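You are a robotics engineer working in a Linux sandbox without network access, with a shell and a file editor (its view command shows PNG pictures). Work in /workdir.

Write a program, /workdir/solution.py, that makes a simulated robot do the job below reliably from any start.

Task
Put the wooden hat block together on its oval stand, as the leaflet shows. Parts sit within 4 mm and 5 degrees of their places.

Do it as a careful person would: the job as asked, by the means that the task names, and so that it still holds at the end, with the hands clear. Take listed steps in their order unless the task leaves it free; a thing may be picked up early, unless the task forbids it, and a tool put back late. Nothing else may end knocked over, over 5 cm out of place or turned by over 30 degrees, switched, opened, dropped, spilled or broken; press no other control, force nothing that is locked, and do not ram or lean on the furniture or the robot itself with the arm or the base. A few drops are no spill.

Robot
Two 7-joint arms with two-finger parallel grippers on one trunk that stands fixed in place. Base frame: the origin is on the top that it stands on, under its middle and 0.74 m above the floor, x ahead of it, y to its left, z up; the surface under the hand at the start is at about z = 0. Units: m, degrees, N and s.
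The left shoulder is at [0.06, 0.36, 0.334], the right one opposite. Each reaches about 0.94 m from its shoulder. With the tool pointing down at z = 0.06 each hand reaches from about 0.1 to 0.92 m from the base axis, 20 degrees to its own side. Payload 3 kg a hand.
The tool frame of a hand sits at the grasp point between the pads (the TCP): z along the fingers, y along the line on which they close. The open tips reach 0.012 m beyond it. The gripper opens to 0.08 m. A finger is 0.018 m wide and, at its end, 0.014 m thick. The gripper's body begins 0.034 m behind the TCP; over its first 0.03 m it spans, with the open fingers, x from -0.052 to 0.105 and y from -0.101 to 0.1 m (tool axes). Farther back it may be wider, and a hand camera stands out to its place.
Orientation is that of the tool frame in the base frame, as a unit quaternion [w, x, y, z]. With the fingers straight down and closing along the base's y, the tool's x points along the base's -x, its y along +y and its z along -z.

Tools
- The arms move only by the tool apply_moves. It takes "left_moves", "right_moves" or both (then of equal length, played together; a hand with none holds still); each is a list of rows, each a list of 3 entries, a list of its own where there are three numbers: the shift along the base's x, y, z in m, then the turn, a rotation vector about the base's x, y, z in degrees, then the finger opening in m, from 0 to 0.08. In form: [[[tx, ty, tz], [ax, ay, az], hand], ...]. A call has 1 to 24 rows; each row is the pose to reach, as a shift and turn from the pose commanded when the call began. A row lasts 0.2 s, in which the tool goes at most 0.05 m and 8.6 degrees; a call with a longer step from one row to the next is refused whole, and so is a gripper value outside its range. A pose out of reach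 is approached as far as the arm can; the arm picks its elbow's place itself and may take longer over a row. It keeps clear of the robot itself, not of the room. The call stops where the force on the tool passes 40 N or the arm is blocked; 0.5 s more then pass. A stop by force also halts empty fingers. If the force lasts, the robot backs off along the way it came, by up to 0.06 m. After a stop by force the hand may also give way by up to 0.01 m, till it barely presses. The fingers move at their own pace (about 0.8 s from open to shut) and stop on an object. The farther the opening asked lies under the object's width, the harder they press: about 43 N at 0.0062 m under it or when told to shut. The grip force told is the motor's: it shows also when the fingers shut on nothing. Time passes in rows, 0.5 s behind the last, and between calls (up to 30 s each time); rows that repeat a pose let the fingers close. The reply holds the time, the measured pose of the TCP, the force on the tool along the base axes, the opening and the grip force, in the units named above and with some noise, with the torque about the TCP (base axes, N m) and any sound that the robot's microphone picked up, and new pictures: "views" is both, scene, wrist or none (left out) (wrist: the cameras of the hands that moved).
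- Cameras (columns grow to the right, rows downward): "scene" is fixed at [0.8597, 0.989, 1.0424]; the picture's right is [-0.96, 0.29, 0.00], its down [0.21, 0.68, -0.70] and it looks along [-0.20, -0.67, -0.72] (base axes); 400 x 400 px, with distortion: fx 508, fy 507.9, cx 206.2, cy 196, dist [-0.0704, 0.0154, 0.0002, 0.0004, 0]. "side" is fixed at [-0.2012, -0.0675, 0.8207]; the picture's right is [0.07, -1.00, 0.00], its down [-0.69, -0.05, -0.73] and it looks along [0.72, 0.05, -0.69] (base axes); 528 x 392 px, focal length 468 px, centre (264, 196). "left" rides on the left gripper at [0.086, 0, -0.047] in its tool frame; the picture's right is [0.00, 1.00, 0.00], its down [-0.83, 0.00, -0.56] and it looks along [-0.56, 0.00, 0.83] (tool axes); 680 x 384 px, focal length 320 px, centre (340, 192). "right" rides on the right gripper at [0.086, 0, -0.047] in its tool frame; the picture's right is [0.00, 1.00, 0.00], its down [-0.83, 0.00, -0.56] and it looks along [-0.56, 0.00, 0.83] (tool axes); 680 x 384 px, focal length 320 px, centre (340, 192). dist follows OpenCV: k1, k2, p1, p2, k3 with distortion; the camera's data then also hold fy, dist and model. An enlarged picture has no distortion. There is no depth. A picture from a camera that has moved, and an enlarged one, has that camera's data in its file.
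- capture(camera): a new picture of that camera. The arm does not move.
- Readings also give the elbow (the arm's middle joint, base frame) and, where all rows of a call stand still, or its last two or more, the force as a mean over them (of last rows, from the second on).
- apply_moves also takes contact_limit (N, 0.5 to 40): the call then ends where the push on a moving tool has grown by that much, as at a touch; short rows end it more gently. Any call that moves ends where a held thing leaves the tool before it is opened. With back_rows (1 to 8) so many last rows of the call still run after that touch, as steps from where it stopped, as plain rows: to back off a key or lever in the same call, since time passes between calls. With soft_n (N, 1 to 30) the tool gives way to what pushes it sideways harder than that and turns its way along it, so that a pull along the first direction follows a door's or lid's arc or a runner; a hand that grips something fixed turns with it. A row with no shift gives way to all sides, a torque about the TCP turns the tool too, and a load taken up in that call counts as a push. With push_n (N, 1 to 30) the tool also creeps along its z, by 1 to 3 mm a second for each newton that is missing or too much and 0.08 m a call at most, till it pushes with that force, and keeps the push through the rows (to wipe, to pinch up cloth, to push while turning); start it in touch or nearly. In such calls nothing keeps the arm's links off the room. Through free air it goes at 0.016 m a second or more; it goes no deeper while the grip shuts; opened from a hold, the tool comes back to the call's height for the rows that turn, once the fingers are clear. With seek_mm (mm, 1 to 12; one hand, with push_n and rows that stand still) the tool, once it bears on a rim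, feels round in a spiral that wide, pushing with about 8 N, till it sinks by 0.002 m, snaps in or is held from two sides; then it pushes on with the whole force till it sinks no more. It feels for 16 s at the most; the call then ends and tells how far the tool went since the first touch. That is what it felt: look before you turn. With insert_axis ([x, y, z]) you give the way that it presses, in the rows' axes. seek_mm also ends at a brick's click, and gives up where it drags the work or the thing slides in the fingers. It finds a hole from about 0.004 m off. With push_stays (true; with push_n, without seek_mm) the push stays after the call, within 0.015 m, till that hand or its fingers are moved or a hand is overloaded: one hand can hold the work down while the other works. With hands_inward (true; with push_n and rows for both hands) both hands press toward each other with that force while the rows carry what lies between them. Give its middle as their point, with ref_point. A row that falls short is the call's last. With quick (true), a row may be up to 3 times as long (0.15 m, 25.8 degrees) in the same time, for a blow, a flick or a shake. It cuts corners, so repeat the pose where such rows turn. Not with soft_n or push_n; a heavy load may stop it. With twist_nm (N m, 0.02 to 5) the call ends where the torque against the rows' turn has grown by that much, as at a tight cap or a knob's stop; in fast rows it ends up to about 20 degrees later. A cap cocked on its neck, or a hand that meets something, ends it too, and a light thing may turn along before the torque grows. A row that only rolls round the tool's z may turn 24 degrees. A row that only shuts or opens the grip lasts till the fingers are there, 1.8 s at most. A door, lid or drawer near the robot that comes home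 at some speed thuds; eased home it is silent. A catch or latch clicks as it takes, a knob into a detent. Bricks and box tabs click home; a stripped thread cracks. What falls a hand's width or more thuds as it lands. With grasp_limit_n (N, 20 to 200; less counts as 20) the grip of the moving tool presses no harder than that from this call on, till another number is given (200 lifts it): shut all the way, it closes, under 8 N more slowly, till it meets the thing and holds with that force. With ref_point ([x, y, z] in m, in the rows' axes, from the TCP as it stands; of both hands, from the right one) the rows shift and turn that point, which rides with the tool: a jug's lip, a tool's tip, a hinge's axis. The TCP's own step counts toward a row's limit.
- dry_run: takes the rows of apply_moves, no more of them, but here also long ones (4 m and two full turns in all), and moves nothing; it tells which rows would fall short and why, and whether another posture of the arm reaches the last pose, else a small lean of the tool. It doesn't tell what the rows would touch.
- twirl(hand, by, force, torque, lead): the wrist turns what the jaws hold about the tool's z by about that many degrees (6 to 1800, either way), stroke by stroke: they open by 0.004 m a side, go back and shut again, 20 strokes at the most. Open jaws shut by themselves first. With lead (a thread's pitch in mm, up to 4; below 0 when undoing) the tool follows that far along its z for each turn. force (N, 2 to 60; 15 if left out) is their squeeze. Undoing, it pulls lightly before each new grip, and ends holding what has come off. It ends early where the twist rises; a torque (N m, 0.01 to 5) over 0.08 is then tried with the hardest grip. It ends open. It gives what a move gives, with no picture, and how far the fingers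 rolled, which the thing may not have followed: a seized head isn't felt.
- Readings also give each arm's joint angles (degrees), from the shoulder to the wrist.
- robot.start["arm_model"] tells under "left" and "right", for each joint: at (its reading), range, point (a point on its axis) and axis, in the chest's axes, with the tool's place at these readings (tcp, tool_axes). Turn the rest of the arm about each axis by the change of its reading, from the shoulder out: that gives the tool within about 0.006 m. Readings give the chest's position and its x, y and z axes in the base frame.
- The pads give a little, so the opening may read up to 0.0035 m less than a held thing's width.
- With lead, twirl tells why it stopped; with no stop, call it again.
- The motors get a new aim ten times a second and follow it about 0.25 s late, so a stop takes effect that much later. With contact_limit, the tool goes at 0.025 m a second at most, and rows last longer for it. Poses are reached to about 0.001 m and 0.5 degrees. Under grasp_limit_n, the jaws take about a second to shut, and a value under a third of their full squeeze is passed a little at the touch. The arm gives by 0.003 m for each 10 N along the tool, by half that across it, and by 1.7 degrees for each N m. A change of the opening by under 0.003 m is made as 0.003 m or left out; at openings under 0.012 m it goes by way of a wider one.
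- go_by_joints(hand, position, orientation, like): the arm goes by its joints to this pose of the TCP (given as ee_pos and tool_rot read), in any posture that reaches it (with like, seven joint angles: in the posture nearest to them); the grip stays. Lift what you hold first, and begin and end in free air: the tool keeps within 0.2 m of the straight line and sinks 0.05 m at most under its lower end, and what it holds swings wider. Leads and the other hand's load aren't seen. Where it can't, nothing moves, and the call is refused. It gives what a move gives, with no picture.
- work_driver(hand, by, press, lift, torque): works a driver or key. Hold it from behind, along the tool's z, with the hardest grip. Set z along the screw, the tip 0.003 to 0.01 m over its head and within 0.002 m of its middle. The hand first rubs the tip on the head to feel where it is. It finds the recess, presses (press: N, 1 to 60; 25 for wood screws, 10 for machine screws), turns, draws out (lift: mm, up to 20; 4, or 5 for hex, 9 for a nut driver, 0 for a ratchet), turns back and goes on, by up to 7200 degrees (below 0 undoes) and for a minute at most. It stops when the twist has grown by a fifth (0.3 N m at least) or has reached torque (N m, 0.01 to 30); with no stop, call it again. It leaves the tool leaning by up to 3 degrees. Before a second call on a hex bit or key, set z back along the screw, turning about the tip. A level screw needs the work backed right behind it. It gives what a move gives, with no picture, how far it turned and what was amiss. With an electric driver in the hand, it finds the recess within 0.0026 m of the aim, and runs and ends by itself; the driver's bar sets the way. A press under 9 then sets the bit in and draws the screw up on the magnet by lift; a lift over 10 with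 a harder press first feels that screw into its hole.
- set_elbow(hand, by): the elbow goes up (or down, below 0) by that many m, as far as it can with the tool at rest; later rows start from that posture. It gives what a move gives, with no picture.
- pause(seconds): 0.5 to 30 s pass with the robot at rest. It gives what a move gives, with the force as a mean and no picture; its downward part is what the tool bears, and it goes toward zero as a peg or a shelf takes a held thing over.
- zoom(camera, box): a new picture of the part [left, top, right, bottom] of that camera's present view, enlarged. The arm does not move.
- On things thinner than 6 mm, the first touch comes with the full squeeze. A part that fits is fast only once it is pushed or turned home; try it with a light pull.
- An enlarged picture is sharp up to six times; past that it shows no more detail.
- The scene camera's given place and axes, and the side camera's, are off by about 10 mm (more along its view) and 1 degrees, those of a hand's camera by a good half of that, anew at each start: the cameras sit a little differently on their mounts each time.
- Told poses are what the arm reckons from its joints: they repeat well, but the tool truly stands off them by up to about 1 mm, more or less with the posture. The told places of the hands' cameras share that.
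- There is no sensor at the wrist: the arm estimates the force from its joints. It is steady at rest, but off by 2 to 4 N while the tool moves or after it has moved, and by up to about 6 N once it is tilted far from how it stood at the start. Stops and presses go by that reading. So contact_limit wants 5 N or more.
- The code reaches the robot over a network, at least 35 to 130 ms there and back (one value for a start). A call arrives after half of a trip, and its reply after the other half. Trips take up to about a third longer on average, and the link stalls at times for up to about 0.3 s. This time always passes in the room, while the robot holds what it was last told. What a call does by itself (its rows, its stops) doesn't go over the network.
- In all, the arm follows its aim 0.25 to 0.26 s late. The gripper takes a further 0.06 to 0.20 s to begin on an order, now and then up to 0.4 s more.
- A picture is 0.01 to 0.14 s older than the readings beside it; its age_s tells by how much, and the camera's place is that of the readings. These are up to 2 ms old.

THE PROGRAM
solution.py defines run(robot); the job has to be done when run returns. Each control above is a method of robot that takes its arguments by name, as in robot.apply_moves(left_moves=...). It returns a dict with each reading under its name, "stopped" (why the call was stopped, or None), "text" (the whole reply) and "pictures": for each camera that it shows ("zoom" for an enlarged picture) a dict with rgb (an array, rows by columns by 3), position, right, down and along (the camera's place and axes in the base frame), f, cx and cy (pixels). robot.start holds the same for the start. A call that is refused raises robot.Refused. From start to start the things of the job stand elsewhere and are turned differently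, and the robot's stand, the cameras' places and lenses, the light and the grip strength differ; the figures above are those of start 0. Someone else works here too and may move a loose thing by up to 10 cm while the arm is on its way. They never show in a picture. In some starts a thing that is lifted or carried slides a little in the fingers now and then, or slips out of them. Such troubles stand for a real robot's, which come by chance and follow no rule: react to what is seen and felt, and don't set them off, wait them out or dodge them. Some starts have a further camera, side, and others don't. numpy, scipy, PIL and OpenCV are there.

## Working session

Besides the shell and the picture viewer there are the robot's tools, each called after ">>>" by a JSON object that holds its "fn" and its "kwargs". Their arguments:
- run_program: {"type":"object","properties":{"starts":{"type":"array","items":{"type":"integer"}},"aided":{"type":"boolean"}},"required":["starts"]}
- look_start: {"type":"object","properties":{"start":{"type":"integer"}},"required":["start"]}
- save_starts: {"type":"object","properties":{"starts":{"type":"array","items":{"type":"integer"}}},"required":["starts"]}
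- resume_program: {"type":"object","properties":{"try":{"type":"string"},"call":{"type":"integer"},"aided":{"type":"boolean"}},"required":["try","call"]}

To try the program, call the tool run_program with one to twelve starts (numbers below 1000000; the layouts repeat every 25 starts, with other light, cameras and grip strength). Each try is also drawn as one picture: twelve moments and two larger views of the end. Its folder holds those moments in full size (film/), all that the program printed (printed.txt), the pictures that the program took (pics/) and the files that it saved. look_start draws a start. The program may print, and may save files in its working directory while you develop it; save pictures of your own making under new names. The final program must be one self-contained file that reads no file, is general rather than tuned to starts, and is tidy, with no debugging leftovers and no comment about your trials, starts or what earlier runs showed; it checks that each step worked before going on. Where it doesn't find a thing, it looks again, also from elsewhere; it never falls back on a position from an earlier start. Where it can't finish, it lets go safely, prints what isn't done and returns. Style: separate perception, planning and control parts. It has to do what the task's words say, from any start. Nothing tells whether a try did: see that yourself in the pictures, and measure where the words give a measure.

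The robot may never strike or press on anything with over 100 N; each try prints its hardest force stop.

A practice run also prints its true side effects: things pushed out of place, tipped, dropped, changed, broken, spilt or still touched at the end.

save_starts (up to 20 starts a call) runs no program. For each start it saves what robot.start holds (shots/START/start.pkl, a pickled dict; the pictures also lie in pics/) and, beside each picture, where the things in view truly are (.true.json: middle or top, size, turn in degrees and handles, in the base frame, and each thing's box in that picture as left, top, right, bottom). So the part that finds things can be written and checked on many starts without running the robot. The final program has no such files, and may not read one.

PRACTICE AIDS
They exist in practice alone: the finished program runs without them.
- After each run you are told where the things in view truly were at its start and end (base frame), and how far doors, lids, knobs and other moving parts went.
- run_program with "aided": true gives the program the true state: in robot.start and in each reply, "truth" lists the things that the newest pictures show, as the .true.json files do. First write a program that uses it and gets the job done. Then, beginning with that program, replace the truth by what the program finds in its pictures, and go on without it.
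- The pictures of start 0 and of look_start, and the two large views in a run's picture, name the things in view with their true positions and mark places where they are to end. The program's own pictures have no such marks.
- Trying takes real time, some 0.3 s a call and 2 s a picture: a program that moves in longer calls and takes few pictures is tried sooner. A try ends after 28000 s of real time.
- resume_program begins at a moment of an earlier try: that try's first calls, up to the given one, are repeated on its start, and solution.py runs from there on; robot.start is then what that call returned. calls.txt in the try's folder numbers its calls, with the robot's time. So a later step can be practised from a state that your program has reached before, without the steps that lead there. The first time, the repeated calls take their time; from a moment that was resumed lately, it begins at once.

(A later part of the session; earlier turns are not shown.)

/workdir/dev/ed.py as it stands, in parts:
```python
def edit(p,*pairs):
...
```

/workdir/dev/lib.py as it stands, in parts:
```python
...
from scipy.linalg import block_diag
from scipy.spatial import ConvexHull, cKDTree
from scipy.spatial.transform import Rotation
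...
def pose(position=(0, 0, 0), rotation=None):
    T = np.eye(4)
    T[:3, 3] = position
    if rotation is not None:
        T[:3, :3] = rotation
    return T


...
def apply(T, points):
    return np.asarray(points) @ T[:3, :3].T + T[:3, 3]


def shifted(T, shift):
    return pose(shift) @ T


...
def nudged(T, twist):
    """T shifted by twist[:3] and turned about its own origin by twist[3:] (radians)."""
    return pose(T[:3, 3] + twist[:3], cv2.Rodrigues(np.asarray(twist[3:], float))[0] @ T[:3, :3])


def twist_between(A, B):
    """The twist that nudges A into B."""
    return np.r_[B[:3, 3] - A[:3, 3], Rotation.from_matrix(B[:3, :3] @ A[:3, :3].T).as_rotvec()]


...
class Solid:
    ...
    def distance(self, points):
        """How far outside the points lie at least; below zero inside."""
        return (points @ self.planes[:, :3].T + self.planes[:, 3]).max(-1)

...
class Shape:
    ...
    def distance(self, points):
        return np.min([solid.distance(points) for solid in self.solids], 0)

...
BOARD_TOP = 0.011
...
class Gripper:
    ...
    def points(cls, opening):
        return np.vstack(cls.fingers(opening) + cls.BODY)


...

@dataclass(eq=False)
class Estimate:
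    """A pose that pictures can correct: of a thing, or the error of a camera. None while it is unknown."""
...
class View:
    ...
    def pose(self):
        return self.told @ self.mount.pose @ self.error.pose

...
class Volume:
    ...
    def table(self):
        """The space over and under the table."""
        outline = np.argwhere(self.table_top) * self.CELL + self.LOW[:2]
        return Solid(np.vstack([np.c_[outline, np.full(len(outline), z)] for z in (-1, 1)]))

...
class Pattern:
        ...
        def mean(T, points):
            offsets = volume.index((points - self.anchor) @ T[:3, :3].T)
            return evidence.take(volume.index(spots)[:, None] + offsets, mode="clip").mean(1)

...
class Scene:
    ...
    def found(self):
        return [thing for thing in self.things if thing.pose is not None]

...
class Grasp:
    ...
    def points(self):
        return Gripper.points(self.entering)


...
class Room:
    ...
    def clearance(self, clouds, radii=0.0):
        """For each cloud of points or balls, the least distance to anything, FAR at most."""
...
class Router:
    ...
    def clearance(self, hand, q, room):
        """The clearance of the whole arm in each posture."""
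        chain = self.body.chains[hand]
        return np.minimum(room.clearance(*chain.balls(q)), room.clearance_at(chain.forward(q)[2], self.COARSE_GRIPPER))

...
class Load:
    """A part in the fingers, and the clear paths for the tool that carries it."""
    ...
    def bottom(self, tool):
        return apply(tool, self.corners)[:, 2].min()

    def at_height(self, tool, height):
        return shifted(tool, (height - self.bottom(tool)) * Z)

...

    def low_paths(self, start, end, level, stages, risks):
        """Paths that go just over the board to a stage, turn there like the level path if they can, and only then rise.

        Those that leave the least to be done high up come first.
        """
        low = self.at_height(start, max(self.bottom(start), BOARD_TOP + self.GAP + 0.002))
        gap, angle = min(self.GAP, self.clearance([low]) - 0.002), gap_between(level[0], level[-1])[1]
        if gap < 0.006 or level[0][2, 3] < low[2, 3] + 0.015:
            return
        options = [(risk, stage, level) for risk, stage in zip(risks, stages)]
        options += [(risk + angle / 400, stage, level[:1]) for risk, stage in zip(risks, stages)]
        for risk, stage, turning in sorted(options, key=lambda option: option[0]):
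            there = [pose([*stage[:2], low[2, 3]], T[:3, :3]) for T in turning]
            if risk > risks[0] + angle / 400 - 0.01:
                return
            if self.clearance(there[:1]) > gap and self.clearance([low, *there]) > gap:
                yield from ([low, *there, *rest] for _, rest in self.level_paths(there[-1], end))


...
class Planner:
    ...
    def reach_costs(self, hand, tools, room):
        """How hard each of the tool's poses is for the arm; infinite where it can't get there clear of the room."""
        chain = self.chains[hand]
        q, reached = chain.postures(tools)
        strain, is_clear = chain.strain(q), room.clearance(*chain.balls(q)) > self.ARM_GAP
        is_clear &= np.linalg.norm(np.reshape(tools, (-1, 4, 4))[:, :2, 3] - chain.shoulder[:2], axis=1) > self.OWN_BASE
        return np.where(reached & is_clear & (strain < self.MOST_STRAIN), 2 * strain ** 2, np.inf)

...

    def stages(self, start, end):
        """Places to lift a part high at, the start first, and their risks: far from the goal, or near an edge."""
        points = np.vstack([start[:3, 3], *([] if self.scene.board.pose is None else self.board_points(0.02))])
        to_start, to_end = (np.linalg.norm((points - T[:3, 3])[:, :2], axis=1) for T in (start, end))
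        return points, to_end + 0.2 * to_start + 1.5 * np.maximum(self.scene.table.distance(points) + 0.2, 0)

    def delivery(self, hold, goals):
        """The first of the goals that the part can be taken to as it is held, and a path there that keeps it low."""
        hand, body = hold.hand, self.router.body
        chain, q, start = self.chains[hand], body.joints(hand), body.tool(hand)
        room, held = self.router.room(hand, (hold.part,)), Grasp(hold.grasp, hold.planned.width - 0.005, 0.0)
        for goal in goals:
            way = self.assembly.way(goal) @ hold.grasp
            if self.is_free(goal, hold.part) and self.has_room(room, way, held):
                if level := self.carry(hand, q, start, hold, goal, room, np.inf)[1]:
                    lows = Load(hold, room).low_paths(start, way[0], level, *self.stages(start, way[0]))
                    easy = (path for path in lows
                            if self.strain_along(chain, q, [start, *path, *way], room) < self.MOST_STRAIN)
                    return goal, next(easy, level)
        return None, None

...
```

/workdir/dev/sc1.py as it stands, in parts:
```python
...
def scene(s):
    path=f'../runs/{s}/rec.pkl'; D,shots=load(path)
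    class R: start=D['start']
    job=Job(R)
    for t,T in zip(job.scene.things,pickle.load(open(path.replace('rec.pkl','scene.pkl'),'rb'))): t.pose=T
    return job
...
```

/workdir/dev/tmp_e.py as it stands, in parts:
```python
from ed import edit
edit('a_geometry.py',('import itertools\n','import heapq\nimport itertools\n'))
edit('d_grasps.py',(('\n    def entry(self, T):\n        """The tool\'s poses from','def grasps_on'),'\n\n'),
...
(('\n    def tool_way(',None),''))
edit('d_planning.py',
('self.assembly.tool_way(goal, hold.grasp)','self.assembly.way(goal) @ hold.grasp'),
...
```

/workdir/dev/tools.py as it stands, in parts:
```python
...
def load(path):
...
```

```bash
cd /workdir/dev && export OMP_NUM_THREADS=1 OPENBLAS_NUM_THREADS=1 && sed -n 100,141p ../src/a_geometry.py && python - <<'E'
from ed import edit
edit('a_geometry.py',('''from scipy.spatial import ConvexHull''','''from scipy.sparse import csr_matrix
from scipy.sparse.csgraph import dijkstra
from scipy.spatial import ConvexHull'''))
edit('d_planning.py',(('''    def low_paths(self''','''@dataclass
class Transfer'''),'''
class Relief:
    """How high the things reach over each spot of the table, with a gap all round them."""

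    CELL = 0.004
    SIZE = 800

    def __init__(self, points, gap):
        heights = np.zeros((self.SIZE, self.SIZE), np.float32)
        np.maximum.at(heights.ravel(), self._index(points + self.CELL * self.SIZE / 2), points[:, 2])
        disc = cv2.getStructuringElement(cv2.MORPH_ELLIPSE, (2 * round(gap / self.CELL) + 1,) * 2)
        self.heights = cv2.dilate(heights, disc) + gap

    def _index(self, points):
        return np.round(points[..., :2] / self.CELL).astype(int) @ [self.SIZE, 1]

    def lifts(self, places, cloud):
        """How far the cloud has to be raised to be clear at each of the places."""
        cloud = cloud[np.argsort(cloud[:, 2])]
        offsets, lowest = np.unique(self._index(cloud), return_index=True)
        rows = self._index(places + self.CELL * self.SIZE / 2)
        return np.array([(self.heights.take(row[:, None] + offsets, mode="clip") - cloud[lowest, 2]).max(1)
                         for row in rows])


def cheapest_way(axes, costs, steps, start, goal):
    """The cells at which the cheapest way through a grid bends, given what a metre costs in each; none without a way."""
    cells = np.arange(costs.size).reshape(costs.shape)
    places, links = np.stack(np.meshgrid(*axes, indexing="ij"), -1), []
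    for step in steps:
        here, there = (tuple(slice(max(sign * s, 0), n + min(sign * s, 0)) for s, n in zip(step, costs.shape))
                       for sign in (-1, 1))
        weights = (costs[here] + costs[there]) / 2 * (np.linalg.norm(places[there] - places[here], axis=-1) + 1e-6)
        links.append([column[weights < np.inf] for column in (weights, cells[here], cells[there])])
    weights, tails, heads = map(np.concatenate, zip(*links))
    graph = csr_matrix((weights, (tails, heads)), (costs.size, costs.size))
    totals, onward = dijkstra(graph, directed=False, indices=cells[goal], return_predecessors=True)
    way = [cells[start]] if totals[cells[start]] < np.inf else []
    while way and way[-1] != cells[goal]:
        way.append(onward[way[-1]])
    bends = [cell for i, cell in enumerate(way) if not 0 < i < len(way) - 1 or way[i - 1] + way[i + 1] != 2 * cell]
    return [np.unravel_index(cell, costs.shape) for cell in bends]


class LowRoad:
    """The path on which a dropped load would do the least harm: low, round the things, and far from the table's edges.

    It is sought among the stages of the load's turn, its heights, and a grid of places.
    """

    SPACING = 0.015
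    HEIGHTS = BOARD_TOP + np.r_[np.arange(0.02, 0.16, 0.015), 0.19, 0.24]
    STEPS = [*np.eye(4, dtype=int), (0, 0, 1, 1), (0, 0, 1, -1)]

    def __init__(self, planner, hold, load, level):
        """Takes the way to turn from a level path between the same ends."""
        self.load, self.start, self.end = load, hold.part.pose @ hold.grasp, level[-1]
        twist = 3 * twist_between(level[0], level[1]) * [0, 0, 0, 1, 1, 1]
        cuts = np.linspace(0, 1, int(np.linalg.norm(twist) / 0.8) + 2)
        shares = [[0], *np.linspace(cuts[:-1], cuts[1:], 7, axis=1), [1]]
        stages = [[load.at_height(nudged(pose(rotation=self.start[:3, :3]), share * twist), 0) for share in sector]
                  for sector in shares]
        self.tools = [stage[len(stage) // 2] for stage in stages]
        self.clouds = [np.vstack([apply(T, load.points) for T in stage]) for stage in stages]
        self.axes = [np.array([np.mean(sector) for sector in shares]) * np.linalg.norm(twist) / 4, self.HEIGHTS]
        for first, last in zip(self.start[:2, 3], self.end[:2, 3]):
            low, high = np.round((np.sort([0, last - first]) + [-0.25, 0.25]) / self.SPACING)
            self.axes.append(first + self.SPACING * np.arange(low, high))
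        self.places = np.stack(np.meshgrid(*self.axes[2:], [0], indexing="ij"), -1)[:, :, 0]
        self.things = np.vstack([apply(thing.pose, thing.shape.skin) for thing in planner.scene.found()
                                 if thing is not hold.part])
        self.costs = self._harm(planner.scene.table) + self._effort(planner, hold.hand)

    def _lifts(self, gap):
        relief = Relief(self.things, gap)
        return np.array([relief.lifts(self.places, cloud) for cloud in self.clouds])[:, None]

    def _harm(self, table):
        """What is at stake in each cell: the part may topple, roll off the table, fall on another, or graze one."""
        heights, lifts = self.HEIGHTS[:, None, None], self._lifts(Load.GAP)
        inside = np.maximum(-table.distance(self.places.reshape(-1, 3)), 0).reshape(self.places.shape[:2])
        rolls_off = np.exp(-0.5 * (inside / (0.015 + 0.55 * heights)) ** 2)
        return 0.01 + 0.2 * heights + 0.5 * rolls_off + 0.1 * (lifts > 0.1) + 0.3 * (lifts > heights)

    def _effort(self, planner, hand):
        """What it costs the arm to reach each cell, judged at a few of them."""
        few, efforts = self.places[1::3, 1::3], []
        for tool in self.tools:
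            tools = [shifted(tool, place + 0.06 * Z) for place in few.reshape(-1, 3)]
            costs = np.minimum(0.03 * planner.reach_costs(hand, tools, self.load.room), 0.5)
            efforts.append(cv2.resize(costs.reshape(few.shape[:2]), self.places.shape[1::-1]))
        return np.array(efforts)[:, None]

    def _cell(self, stage, tool, height):
        level = min(np.searchsorted(self.HEIGHTS, height), len(self.HEIGHTS) - 1)
        return (stage, level, *(np.abs(axis - at).argmin() for axis, at in zip(self.axes[2:], tool[:2, 3])))

    def paths(self, goal_height):
        """The best paths that may pass things closely, and then less so."""
        ends = self._cell(0, self.start, self.load.bottom(self.start) - 0.004), self._cell(-1, self.end, goal_height)
        for gap in (0.008, 0.014):
            costs = np.where(self._lifts(gap) > self.HEIGHTS[:, None, None], np.inf, self.costs)
            for stage, level, i, j in ends:
                costs[stage, level:, i, j] = self.costs[stage, level:, i, j]
            path = [shifted(self.tools[stage], self.places[i, j] + self.HEIGHTS[level] * Z)
                    for stage, level, i, j in cheapest_way(self.axes, costs, self.STEPS, *ends)]
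            if path and self.load.clearance(path) > min(0.005, self.load.clearance(path[:1]) - 0.001):
                yield path


'''),
(('''    def stages(self''','''    def delivery(self'''),''),
('''                    lows = Load(hold, room).low_paths(start, way[0], level, *self.stages(start, way[0]))
''','''                    load = Load(hold, room)
                    lows = LowRoad(self, hold, load, level).paths(load.bottom(way[0]) + 0.005)
'''))
E
python build.py && awk 'length>120' lib.py; cp src_050/../lib_old.py /tmp/lib_old_047.py; cat src_050/*.py > lib_old.py
```

```text
        self.planes = planes[np.unique(planes.round(4), axis=0, return_index=True)[1]]
        self.centre = (self.corners.min(0) + self.corners.max(0)) / 2
        self.radius = np.linalg.norm(self.corners - self.centre, axis=1).max()

    def distance(self, points):
        """How far outside the points lie at least; below zero inside."""
        return (points @ self.planes[:, :3].T + self.planes[:, 3]).max(-1)

    def _crossing(self, origins, rays, grow=0.0):
        """At what share of each ray from its origin it enters the body, and at what it leaves."""
        height = origins @ self.planes[:, :3].T + self.planes[:, 3] - grow
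        rate = rays @ self.planes[:, :3].T
        crossing = -height / np.where(np.abs(rate) < 1e-12, 1e-12, rate)
        return np.where(rate <= -1e-12, crossing, -np.inf).max(1), np.where(rate > -1e-12, crossing, np.inf).min(1)

    def entry(self, points, direction):
        """How far the points can go in that direction till the first one touches the body."""
        enter, leave = self._crossing(points, direction)
        return enter[enter < leave].min(initial=np.inf)

    def hides(self, eye, points, grow=0.0):
        """Which of the sight lines from the eye to the points pass through the body."""
        near = passes_within(eye, points, self.centre, self.radius + max(2 * grow, 0))
        hidden = np.zeros(len(points), bool)
        if near.any():
            enter, leave = self._crossing(eye, points[near] - eye, grow)
            hidden[near] = np.maximum(enter, 0) < np.minimum(leave, 1)
        return hidden

    def skin(self, spacing):
        """Points all over the surface, about that far apart."""
        points = []
        for a, b, c in self.hull.points[self.hull.simplices]:
            n = int(np.ceil(max(np.linalg.norm(b - a), np.linalg.norm(c - a), np.linalg.norm(c - b)) / spacing * 1.5))
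            i, j = np.nonzero(np.add.outer(np.arange(n + 1), np.arange(n + 1)) <= n)
            points.append(a + np.outer(i / n, b - a) + np.outer(j / n, c - a))
        return thinned(np.vstack([self.corners] + points), spacing)


def thinned(points, spacing):
    return points[np.sort(np.unique(np.round(points / spacing), axis=0, return_index=True)[1])]

    """The cells at which the cheapest way through a grid bends, given what a metre costs in each; none without a way."""
```

```bash
cd /workdir; ls; ls src dev; wc -l src/*; ls runs | tail -20
```

```text
dev
pics
runs
shots
solution.py
src
start0
v
dev:
arc.sh
build.py
c8
e1.py
e2.py
e3.py
e4.py
e5.py
e6.py
e7.py
ed.py
fit1.py
fit2.py
fit3.py
ft.py
hook1.py
hook2.py
kin0.py
lc.sh
lg.sh
lib.py
lib_old.py
log.py
mem.py
mk8.py
mkx.py
mont.py
o1.txt
o2.txt
pics.py
rec.py
sc1.py
shapes_fit.py
show.py
sol_016.py
src_016
src_019
src_022
src_033
src_036
src_037pre
src_038
src_039
src_041
src_046
src_047
src_050
st1.py
sum.py
t1.py
t10.py
t11.py
t12.py
t13.py
t14.py
t15.py
t16.py
t17.py
t18.py
t19.py
t2.py
t20.py
t21.py
t22.py
t23.py
t24.py
t25.py
t26.py
t27.py
t28.py
t29.py
t3.py
t30.py
t31.py
t32.py
t33.py
t34.py
t35.py
t36.py
t37.py
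t38.py
t39.py
t4.py
t40.py
t41.py
t42.py
t43.py
t5.py
t6.py
t7.py
t8.py
t9.py
t_kin.py
tmp_a.py
tmp_e.py
tools.py
x1.py
x2.py
x3.py
x4.py
x_sc.py
xlib.py

src:
a_geometry.py
b_models.py
c_perception.py
c_search.py
d_grasps.py
d_planning.py
d_righting.py
e_control.py
f_job.py
   143 src/a_geometry.py
   295 src/b_models.py
   190 src/c_perception.py
   379 src/c_search.py
   168 src/d_grasps.py
   489 src/d_planning.py
   296 src/d_righting.py
    78 src/e_control.py
   387 src/f_job.py
  2425 total
046_start54
046_start55
047_start49
047_start57
047_start59
047_start60
047_start61
047_start62
047_start63
047_start64
048_start49
049_start49
050_start65
050_start66
050_start67
050_start68
050_start69
050_start70
050_start83
050_start84
```

```bash
cd /workdir; cat src/a_geometry.py src/b_models.py
```

```text
import heapq
import itertools
from collections import Counter
from dataclasses import dataclass
from functools import cached_property

import cv2
import numpy as np
from scipy.linalg import block_diag
from scipy.sparse import csr_matrix
from scipy.sparse.csgraph import dijkstra
from scipy.spatial import ConvexHull, cKDTree
from scipy.spatial.transform import Rotation

# ======================================================================================
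# Geometry: poses are 4 x 4 matrices, lengths are in metres and angles in degrees
# ======================================================================================

X, Y, Z = np.eye(3)


def unit(v):
    v = np.asarray(v, float)
    return v / np.maximum(np.linalg.norm(v, axis=-1, keepdims=True), 1e-12)


def pose(position=(0, 0, 0), rotation=None):
    T = np.eye(4)
    T[:3, 3] = position
    if rotation is not None:
        T[:3, :3] = rotation
    return T


def turn(axis, degrees):
    return pose(rotation=cv2.Rodrigues(np.radians(degrees) * unit(axis))[0])


def inverse(T):
    return pose(-T[:3, :3].T @ T[:3, 3], T[:3, :3].T)


def apply(T, points):
    return np.asarray(points) @ T[:3, :3].T + T[:3, 3]


def shifted(T, shift):
    return pose(shift) @ T


def spun(T, centre, degrees, axis=Z):
    """T turned about an axis through the centre."""
    return pose(centre) @ turn(axis, degrees) @ pose(-centre) @ T


def nudged(T, twist):
    """T shifted by twist[:3] and turned about its own origin by twist[3:] (radians)."""
    return pose(T[:3, 3] + twist[:3], cv2.Rodrigues(np.asarray(twist[3:], float))[0] @ T[:3, :3])


def twist_between(A, B):
    """The twist that nudges A into B."""
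    return np.r_[B[:3, 3] - A[:3, 3], Rotation.from_matrix(B[:3, :3] @ A[:3, :3].T).as_rotvec()]


def gap_between(A, B):
    """Distance and angle from one pose to another."""
    twist = twist_between(A, B)
    return np.linalg.norm(twist[:3]), np.degrees(np.linalg.norm(twist[3:]))


def between(A, B, share):
    return nudged(A, share * twist_between(A, B))


def angle_between(a, b):
    return np.degrees(np.arccos(np.clip(unit(a) @ unit(b), -1, 1)))


def heading(v):
    return np.degrees(np.arctan2(v[1], v[0]))


def box_corners(low, high):
    return np.array(list(itertools.product(*zip(low, high))), float)


def passes_within(eye, points, centre, radius):
    """Which of the lines from the eye to the points come that near to the centre."""
    rays = points - eye
    reach = np.clip(rays @ (centre - eye) / (rays * rays).sum(1), 0, 1)
    return np.linalg.norm(eye + reach[:, None] * rays - centre, axis=1) < radius


class Solid:
    """A convex body, kept as its corners and its faces' planes."""

    def __init__(self, points):
        self.hull = ConvexHull(points)
        self.corners = self.hull.points[self.hull.vertices]
        planes = self.hull.equations
        self.planes = planes[np.unique(planes.round(4), axis=0, return_index=True)[1]]
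        self.centre = (self.corners.min(0) + self.corners.max(0)) / 2
        self.radius = np.linalg.norm(self.corners - self.centre, axis=1).max()

    def distance(self, points):
        """How far outside the points lie at least; below zero inside."""
        return (points @ self.planes[:, :3].T + self.planes[:, 3]).max(-1)

    def _crossing(self, origins, rays, grow=0.0):
        """At what share of each ray from its origin it enters the body, and at what it leaves."""
        height = origins @ self.planes[:, :3].T + self.planes[:, 3] - grow
        rate = rays @ self.planes[:, :3].T
        crossing = -height / np.where(np.abs(rate) < 1e-12, 1e-12, rate)
        return np.where(rate <= -1e-12, crossing, -np.inf).max(1), np.where(rate > -1e-12, crossing, np.inf).min(1)

    def entry(self, points, direction):
        """How far the points can go in that direction till the first one touches the body."""
        enter, leave = self._crossing(points, direction)
        return enter[enter < leave].min(initial=np.inf)

    def hides(self, eye, points, grow=0.0):
        """Which of the sight lines from the eye to the points pass through the body."""
        near = passes_within(eye, points, self.centre, self.radius + max(2 * grow, 0))
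        hidden = np.zeros(len(points), bool)
        if near.any():
            enter, leave = self._crossing(eye, points[near] - eye, grow)
            hidden[near] = np.maximum(enter, 0) < np.minimum(leave, 1)
        return hidden

    def skin(self, spacing):
        """Points all over the surface, about that far apart."""
        points = []
        for a, b, c in self.hull.points[self.hull.simplices]:
            n = int(np.ceil(max(np.linalg.norm(b - a), np.linalg.norm(c - a), np.linalg.norm(c - b)) / spacing * 1.5))
            i, j = np.nonzero(np.add.outer(np.arange(n + 1), np.arange(n + 1)) <= n)
            points.append(a + np.outer(i / n, b - a) + np.outer(j / n, c - a))
        return thinned(np.vstack([self.corners] + points), spacing)


def thinned(points, spacing):
    return points[np.sort(np.unique(np.round(points / spacing), axis=0, return_index=True)[1])]



# ======================================================================================
# Models: the things of the job and the robot
# ======================================================================================

class Shape:
    """A rigid thing, as convex solids that block and hide, and as edges that can be seen.

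    A loft is a stack of closed rings; a mark is a line on a face, with that face's normal.
    """

    def __init__(self, name, lofts, marks=(), rings_per_solid=None, marks_only=False):
        self.name = name
        edges = [] if marks_only else [self._loft_edges(np.array(loft, float)) for loft in lofts]
        for line, normal in marks:
            edges.append((np.stack([line[:-1], line[1:]], 1), np.tile(normal, (len(line) - 1, 2, 1))))
        self.ends, self.normals = (np.concatenate(column) for column in zip(*edges))
        bend = (self.normals[:, 0] * self.normals[:, 1]).sum(1)
        self.sharp = bend < 0.6
        self.sharp[len(bend) - sum(len(line) - 1 for line, _ in marks):] = True
        self.solids = []
        for loft in lofts:
            step = rings_per_solid or len(loft)
            self.solids += [Solid(np.vstack(loft[i:i + step + 1])) for i in range(0, len(loft) - 1, step)]
        self._measure()

    def _measure(self):
        self.corners = np.vstack([solid.corners for solid in self.solids])
        self.core = np.array([solid.corners.mean(0) for solid in self.solids])
        self.low, self.high = self.corners.min(0), self.corners.max(0)
        self.middle = (self.low + self.high) / 2

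    @staticmethod
    def _loft_edges(rings):
        beside = np.roll(rings, -1, 1)
        centres = rings.mean(1, keepdims=True)
        faces = unit(np.cross(beside[1:] - rings[:-1], rings[1:] - beside[:-1]))
        faces *= np.sign((faces * (rings[:-1] - centres[:-1])).sum())
        caps = unit(np.cross(rings - centres, beside - centres).sum(1, keepdims=True))
        caps *= np.sign((caps[0] * (centres[1] - centres[0])).sum())
        layers = np.concatenate([np.broadcast_to(-caps[:1], rings[:1].shape), faces,
                                 np.broadcast_to(caps[-1:], rings[:1].shape)])
        ends = [np.stack([rings[:-1], rings[1:]], 2), np.stack([rings, beside], 2)]
        normals = [np.stack([faces, np.roll(faces, 1, 1)], 2), np.stack([layers[:-1], layers[1:]], 2)]
        return tuple(np.concatenate([a.reshape(-1, 2, 3) for a in pair]) for pair in (ends, normals))

    def distance(self, points):
        return np.min([solid.distance(points) for solid in self.solids], 0)

    def hides(self, eye, points, grow):
        hidden = np.zeros(len(points), bool)
        if passes_within(eye, points, self.middle, np.linalg.norm(self.high - self.middle)).any():
            for solid in self.solids:
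                hidden |= solid.hides(eye, points, grow)
        return hidden

    @cached_property
    def skin(self):
        return thinned(np.vstack([solid.skin(0.01) for solid in self.solids]), 0.008)


class Group(Shape):
    """Shapes that are taken as one, each at its pose."""

    def __init__(self, members):
        self.ends = np.concatenate([apply(T, shape.ends) for shape, T in members])
        self.normals = np.concatenate([shape.normals @ T[:3, :3].T for shape, T in members])
        self.sharp = np.concatenate([shape.sharp for shape, _ in members])
        self.solids = [Solid(apply(T, solid.corners)) for shape, T in members for solid in shape.solids]
        self._measure()


def arc(a, b, z, angles):
    return np.c_[a * np.cos(angles), b * np.sin(angles), np.full(len(angles), z)]


def oval(a, b, z, count):
    return arc(a, b, z, np.arange(count) * 2 * np.pi / count)


def oblong(a, b, z):
    return np.array([[a, b, z], [-a, b, z], [-a, -b, z], [a, -b, z]])


def closed(ring):
    return np.vstack([ring, ring[:1]])


BOARD_TOP = 0.011
STAND_TOP = 0.0158
PEG = np.array([0.0635, 0.0784, 0.0])
PEG_TOP = 0.0377
BRIM_TOP = 0.030
BRIM_INSIDE = (0.0906, 0.0757)
BRIM_OUTSIDE = (0.1326, 0.1176)
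CROWN_TOP = 0.1037
SLOT = (0.036, 0.025)
KNOB_RADIUS = 0.011

# Where each part's origin, the middle of its foot, lies on the stand.
SEATS = {"brim half": np.array([0.066, 0, 0]), "long crown piece": np.array([0, 0.05, 0]),
         "short crown piece": np.array([0.063, 0, 0]), "key piece": np.zeros(3)}


def crown_levels():
    """Half axes and height of the crown's oval, from its foot up over its shoulder."""
    shoulder = np.linspace(0, np.pi / 2, 8)
    return [(0.0899, 0.0748, 0.0)] + [(0.05 + 0.0399 * c, 0.0361 + 0.0387 * c, CROWN_TOP - 0.0336 * (1 - s))
                                      for c, s in zip(np.cos(shoulder), np.sin(shoulder))]


def long_shape():
    rings = [arc(a, b, z, np.pi / 2 + np.arccos(SLOT[1] / b) * np.linspace(-1, 1, 21)) for a, b, z in crown_levels()]
    return Shape("long crown piece", [np.array(rings) - SEATS["long crown piece"]])


def short_shape():
    rings = [np.vstack([[SLOT[0], -SLOT[1], z], arc(a, b, z, np.arcsin(SLOT[1] / b) * np.linspace(-1, 1, 9)),
                        [SLOT[0], SLOT[1], z]]) for a, b, z in crown_levels()]
    return Shape("short crown piece", [np.array(rings) - SEATS["short crown piece"]])


def key_shape():
    block = [oblong(SLOT[0] - 0.002, SLOT[1] - 0.002, 0), oblong(*SLOT, 0.005), oblong(*SLOT, CROWN_TOP)]
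    knob = [oval(r, r, z, 20) for r, z in ((KNOB_RADIUS, 0.111), (KNOB_RADIUS, 0.122), (KNOB_RADIUS - 0.002, 0.124))]
    return Shape("key piece", [block, knob])


def brim_shape():
    (ia, ib), (oa, ob) = BRIM_INSIDE, BRIM_OUTSIDE
    section = [(ia, ib, 0), (oa, ob, 0.0007), (oa, ob, 0.0116), (ia + 0.002, ib + 0.002, BRIM_TOP), (ia, ib, 0.028)]
    rings = np.stack([arc(*corner, np.linspace(-np.pi / 2, np.pi / 2, 49)) for corner in section], 1)
    holes = []
    for side in (-1, 1):
        normal = unit(Z + 0.46 * unit([0.48, 0.88 * side, 0]))
        rim = closed(oval(0.0044, 0.0044, 0, 12))
        rim[:, 2] = 0.0232 - rim @ normal / normal[2]
        holes.append((rim + PEG * [1, side, 1] - SEATS["brim half"], normal))
    return Shape("brim half", [rings - SEATS["brim half"]], holes, rings_per_solid=4)


def stand_shape():
    plate = [oval(0.1367, 0.1217, z, 72) for z in (0.0018, STAND_TOP)]
    peg = np.array([oval(r, r, z, 12) for r, z in ((0.004, STAND_TOP), (0.004, PEG_TOP - 0.004), (0.002, PEG_TOP))])
    return Shape("stand", [plate] + [peg + PEG * [i, j, 1] for i in (-1, 1) for j in (-1, 1)])


def board_shape():
    felt = closed(oblong(0.4044, 0.1494, BOARD_TOP))
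    return Shape("board", [[oblong(0.41, 0.155, z) for z in (0, BOARD_TOP)]], [(felt, Z)], marks_only=True)


# The leaflet's leaning page, and the ovals printed on it: middle and half axes.
PAGE = pose((0.0955, 0, 0)) @ turn(Y, 63) @ turn(Z, 90)
PRINTED_OVALS = ((0.1257, 0.0673, 0.058, 0.0528), (-0.0255, 0.063, 0.0685, 0.042), (-0.1506, 0.193, 0.0455, 0.0252))


def printed_ovals(scale=1.0):
    return [apply(PAGE, scale * oval(a, b, 0, 24) + [u, v, 0]) for u, v, a, b in PRINTED_OVALS]


def leaflet_shape():
    ends = [[(0.0955, y, 0), (-0.0393, y, 0.2646), (-0.042, y, 0.2646), (-0.0965, y, 0)] for y in (-0.21, 0.21)]
    plan, hat, stand = printed_ovals()
    lines = [closed(plan), closed(printed_ovals(0.625)[0]), hat[12:], closed(stand)]
    return Shape("leaflet", [ends], [(line, PAGE[:3, 2]) for line in lines], marks_only=True)


BOARD, STAND, LEAFLET = board_shape(), stand_shape(), leaflet_shape()
BRIM, LONG, SHORT, KEY = brim_shape(), long_shape(), short_shape(), key_shape()
LEAFLET_ORDER = (BRIM, BRIM, LONG, LONG, SHORT, SHORT, KEY)

HANDS = ("left", "right")
FULL_OPENING = 0.08
CAMERA_ON_TOOL = pose((0.086, 0, -0.047)) @ turn(Y, -34.25) @ turn(Z, 90)
MAST = Solid(box_corners((-0.1, -0.06, 0), (0.03, 0.06, 0.9)))


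def other(hand):
    return HANDS[hand == "left"]


class Gripper:
    """The gripper's surface in the tool frame, as one cloud of points for each convex piece."""

    FINGER = Solid([(x * half, y, z) for x in (-1, 1) for half, thick, z in
                    ((0.009, 0.0145, 0.012), (0.0105, 0.027, -0.021), (0.0105, 0.027, -0.034))
                    for y in (0, thick)]).skin(0.004)
    BODY = [Solid(corners).skin(0.009) for corners in (
        np.vstack([oblong(0.02, 0.1, -0.034), oblong(0.032, 0.103, -0.06), oblong(0.032, 0.103, -0.1)]),
        box_corners((-0.052, -0.02, -0.075), (-0.03, 0.02, -0.04)),
        box_corners((0.07, -0.016, -0.078), (0.115, 0.016, -0.036)),
        box_corners((0.03, -0.01, -0.1), (0.09, 0.01, -0.06)))]

    @classmethod
    def fingers(cls, opening):
        return [(cls.FINGER + opening / 2 * Y) * [1, side, 1] for side in (-1, 1)]

    @classmethod
    def points(cls, opening):
        return np.vstack(cls.fingers(opening) + cls.BODY)


class Chain:
    """The kinematics of one arm. Every method works on many postures at once."""

    EASY = np.array([0.0, -10.0, 0.0, 130.0, 0.0, 62.0, 0.0])
    # Plinth, upper arm, forearm, the bulge on the forearm's inner side, wrist and flange.
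    RADII = np.array([0.09, 0.072, 0.08, 0.055, 0.065, 0.058])
    BALL = 1.12 * unit([p for p in itertools.product((-1, 0, 1), repeat=3) if any(p)])

    def __init__(self, model, chest):
        self.zero = np.array(model["at"])
        self.low, self.high = np.array(model["range"]).T
        self.points = apply(chest, model["point"])
        self.axes = unit(model["axis"]) @ chest[:3, :3].T
        self.tool = chest @ pose(model["tcp"], Rotation.from_matrix(np.array(model["tool_axes"]).T).as_matrix())
        self.shoulder = self.points[0]

    def forward(self, q):
        """The joints' points and axes and the tool's pose."""
        angles = np.radians(np.atleast_2d(q) - self.zero)
        T = np.tile(np.eye(4), (len(angles), 1, 1))
        points, axes = np.empty((2, len(angles), 7, 3))
        for j, (point, axis) in enumerate(zip(self.points, self.axes)):
            points[:, j] = T[:, :3, :3] @ point + T[:, :3, 3]
            axes[:, j] = T[:, :3, :3] @ axis
            K = np.cross(np.eye(3), axis)
            a = angles[:, j, None, None]
            step = np.zeros_like(T)
            step[:, :3, :3] = np.eye(3) + np.sin(a) * K + (1 - np.cos(a)) * (K @ K)
            step[:, :3, 3] = point - step[:, :3, :3] @ point
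            step[:, 3, 3] = 1
            T = T @ step
        return points, axes, T @ self.tool

    def links(self, q):
        """Both ends of each link, and the tool's pose."""
        points, axes, T = self.forward(q)
        shoulder, upper, elbow, wrist = points[:, 0], points[:, 2], points[:, 3], points[:, 4]
        tcp, axis = T[:, :3, 3], T[:, :3, 2]
        back, outward = np.sign(self.shoulder[1]) * axes[:, 4:6].transpose(1, 0, 2)
        ends = [(shoulder * [1, 1, 0], shoulder), (shoulder, upper), (elbow + 0.13 * (upper - shoulder), wrist),
                (wrist + 0.11 * back - 0.075 * outward, wrist - 0.06 * outward),
                (wrist, tcp - 0.207 * axis), (tcp - 0.22 * axis, tcp - 0.14 * axis)]
        return np.array(ends).transpose(2, 0, 1, 3), T

    def balls(self, q):
        """Centres and radii of balls that cover the links, but for the shoulder, which stays where it is."""
        ends = self.links(q)[0][:, 1:]
        centres = np.linspace(ends[:, :, 0], ends[:, :, 1], 6, axis=2)
        return centres.reshape(len(ends), -1, 3)[:, 2:], np.repeat(self.RADII[1:], 6)[2:]

    def clouds(self, q, opening):
        """The arm with its gripper in one posture, as a cloud of points for each convex piece."""
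        (ends,), (T,) = self.links(q)
        return ([(pair[:, None] + radius * self.BALL).reshape(-1, 3) for pair, radius in zip(ends, self.RADII)]
                + [apply(T, cloud) for cloud in Gripper.fingers(opening) + Gripper.BODY])

    def follow(self, q, goals, rounds=12, ease=0.0):
        """Postures near q that reach the goals, and whether they do."""
        goals = np.reshape(goals, (-1, 4, 4))
        q = np.array(np.broadcast_to(q, (len(goals), 7)), float)
        for left in range(rounds, -1, -1):
            points, axes, T = self.forward(q)
            spin = Rotation.from_matrix(goals[:, :3, :3] @ T[:, :3, :3].transpose(0, 2, 1)).as_rotvec()
            error = np.c_[goals[:, :3, 3] - T[:, :3, 3], 0.3 * spin]
            if not left:
                return q, np.linalg.norm(error, axis=1) < 0.002
            J = np.concatenate([np.cross(axes, T[:, None, :3, 3] - points), 0.3 * axes], 2)
            pull = np.radians(self.EASY - q) * [0, 0.5, 1, 0, 0.3, 0, 0] * ease * (left > 3)
            error = error - np.einsum("nji,nj->ni", J, pull)
            step = pull + (J @ np.linalg.solve(J.transpose(0, 2, 1) @ J + 2e-4 * np.eye(6), error[..., None]))[..., 0]
            step /= np.maximum(1, np.abs(step).max(1, keepdims=True) / 0.5)
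            q = np.clip(q + np.degrees(step), self.low + 2, self.high - 2)

    def postures(self, goals):
        """For each goal the easy, elbow-up posture, and whether it reaches."""
        goals = np.reshape(goals, (-1, 4, 4))
        q = np.tile(self.EASY, (len(goals), 1))
        reach = goals[:, :3, 3] - 0.2 * goals[:, :3, 2] - self.shoulder
        ahead = self.forward(self.EASY)[2][0, :3, 3] - self.shoulder
        q[:, 0] = np.degrees(np.arctan2(reach[:, 1], reach[:, 0]) - np.arctan2(ahead[1], ahead[0])) * self.axes[0, 2]
        _, axes, T = self.forward(q)
        quats = Rotation.from_matrix(goals[:, :3, :3] @ T[:, :3, :3].transpose(0, 2, 1)).as_quat()
        roll = np.degrees(2 * np.arctan2((quats[:, :3] * axes[:, 6]).sum(1), quats[:, 3]))
        middle = (self.low[6] + self.high[6]) / 2
        q[:, 6] = (roll - middle + 180) % 360 - 180 + middle
        return self.follow(q, goals, rounds=22, ease=0.4)

    def strain(self, q):
        """Zero for postures well inside the joints' ranges, one at a limit or with the arm stretched out."""
        room = np.minimum(q - self.low - [0, 0, 0, 25, 0, 0, 0], self.high - q)
        return np.clip(1 - room / [30, 20, 30, 20, 30, 25, 35], 0, None).max(-1)
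```

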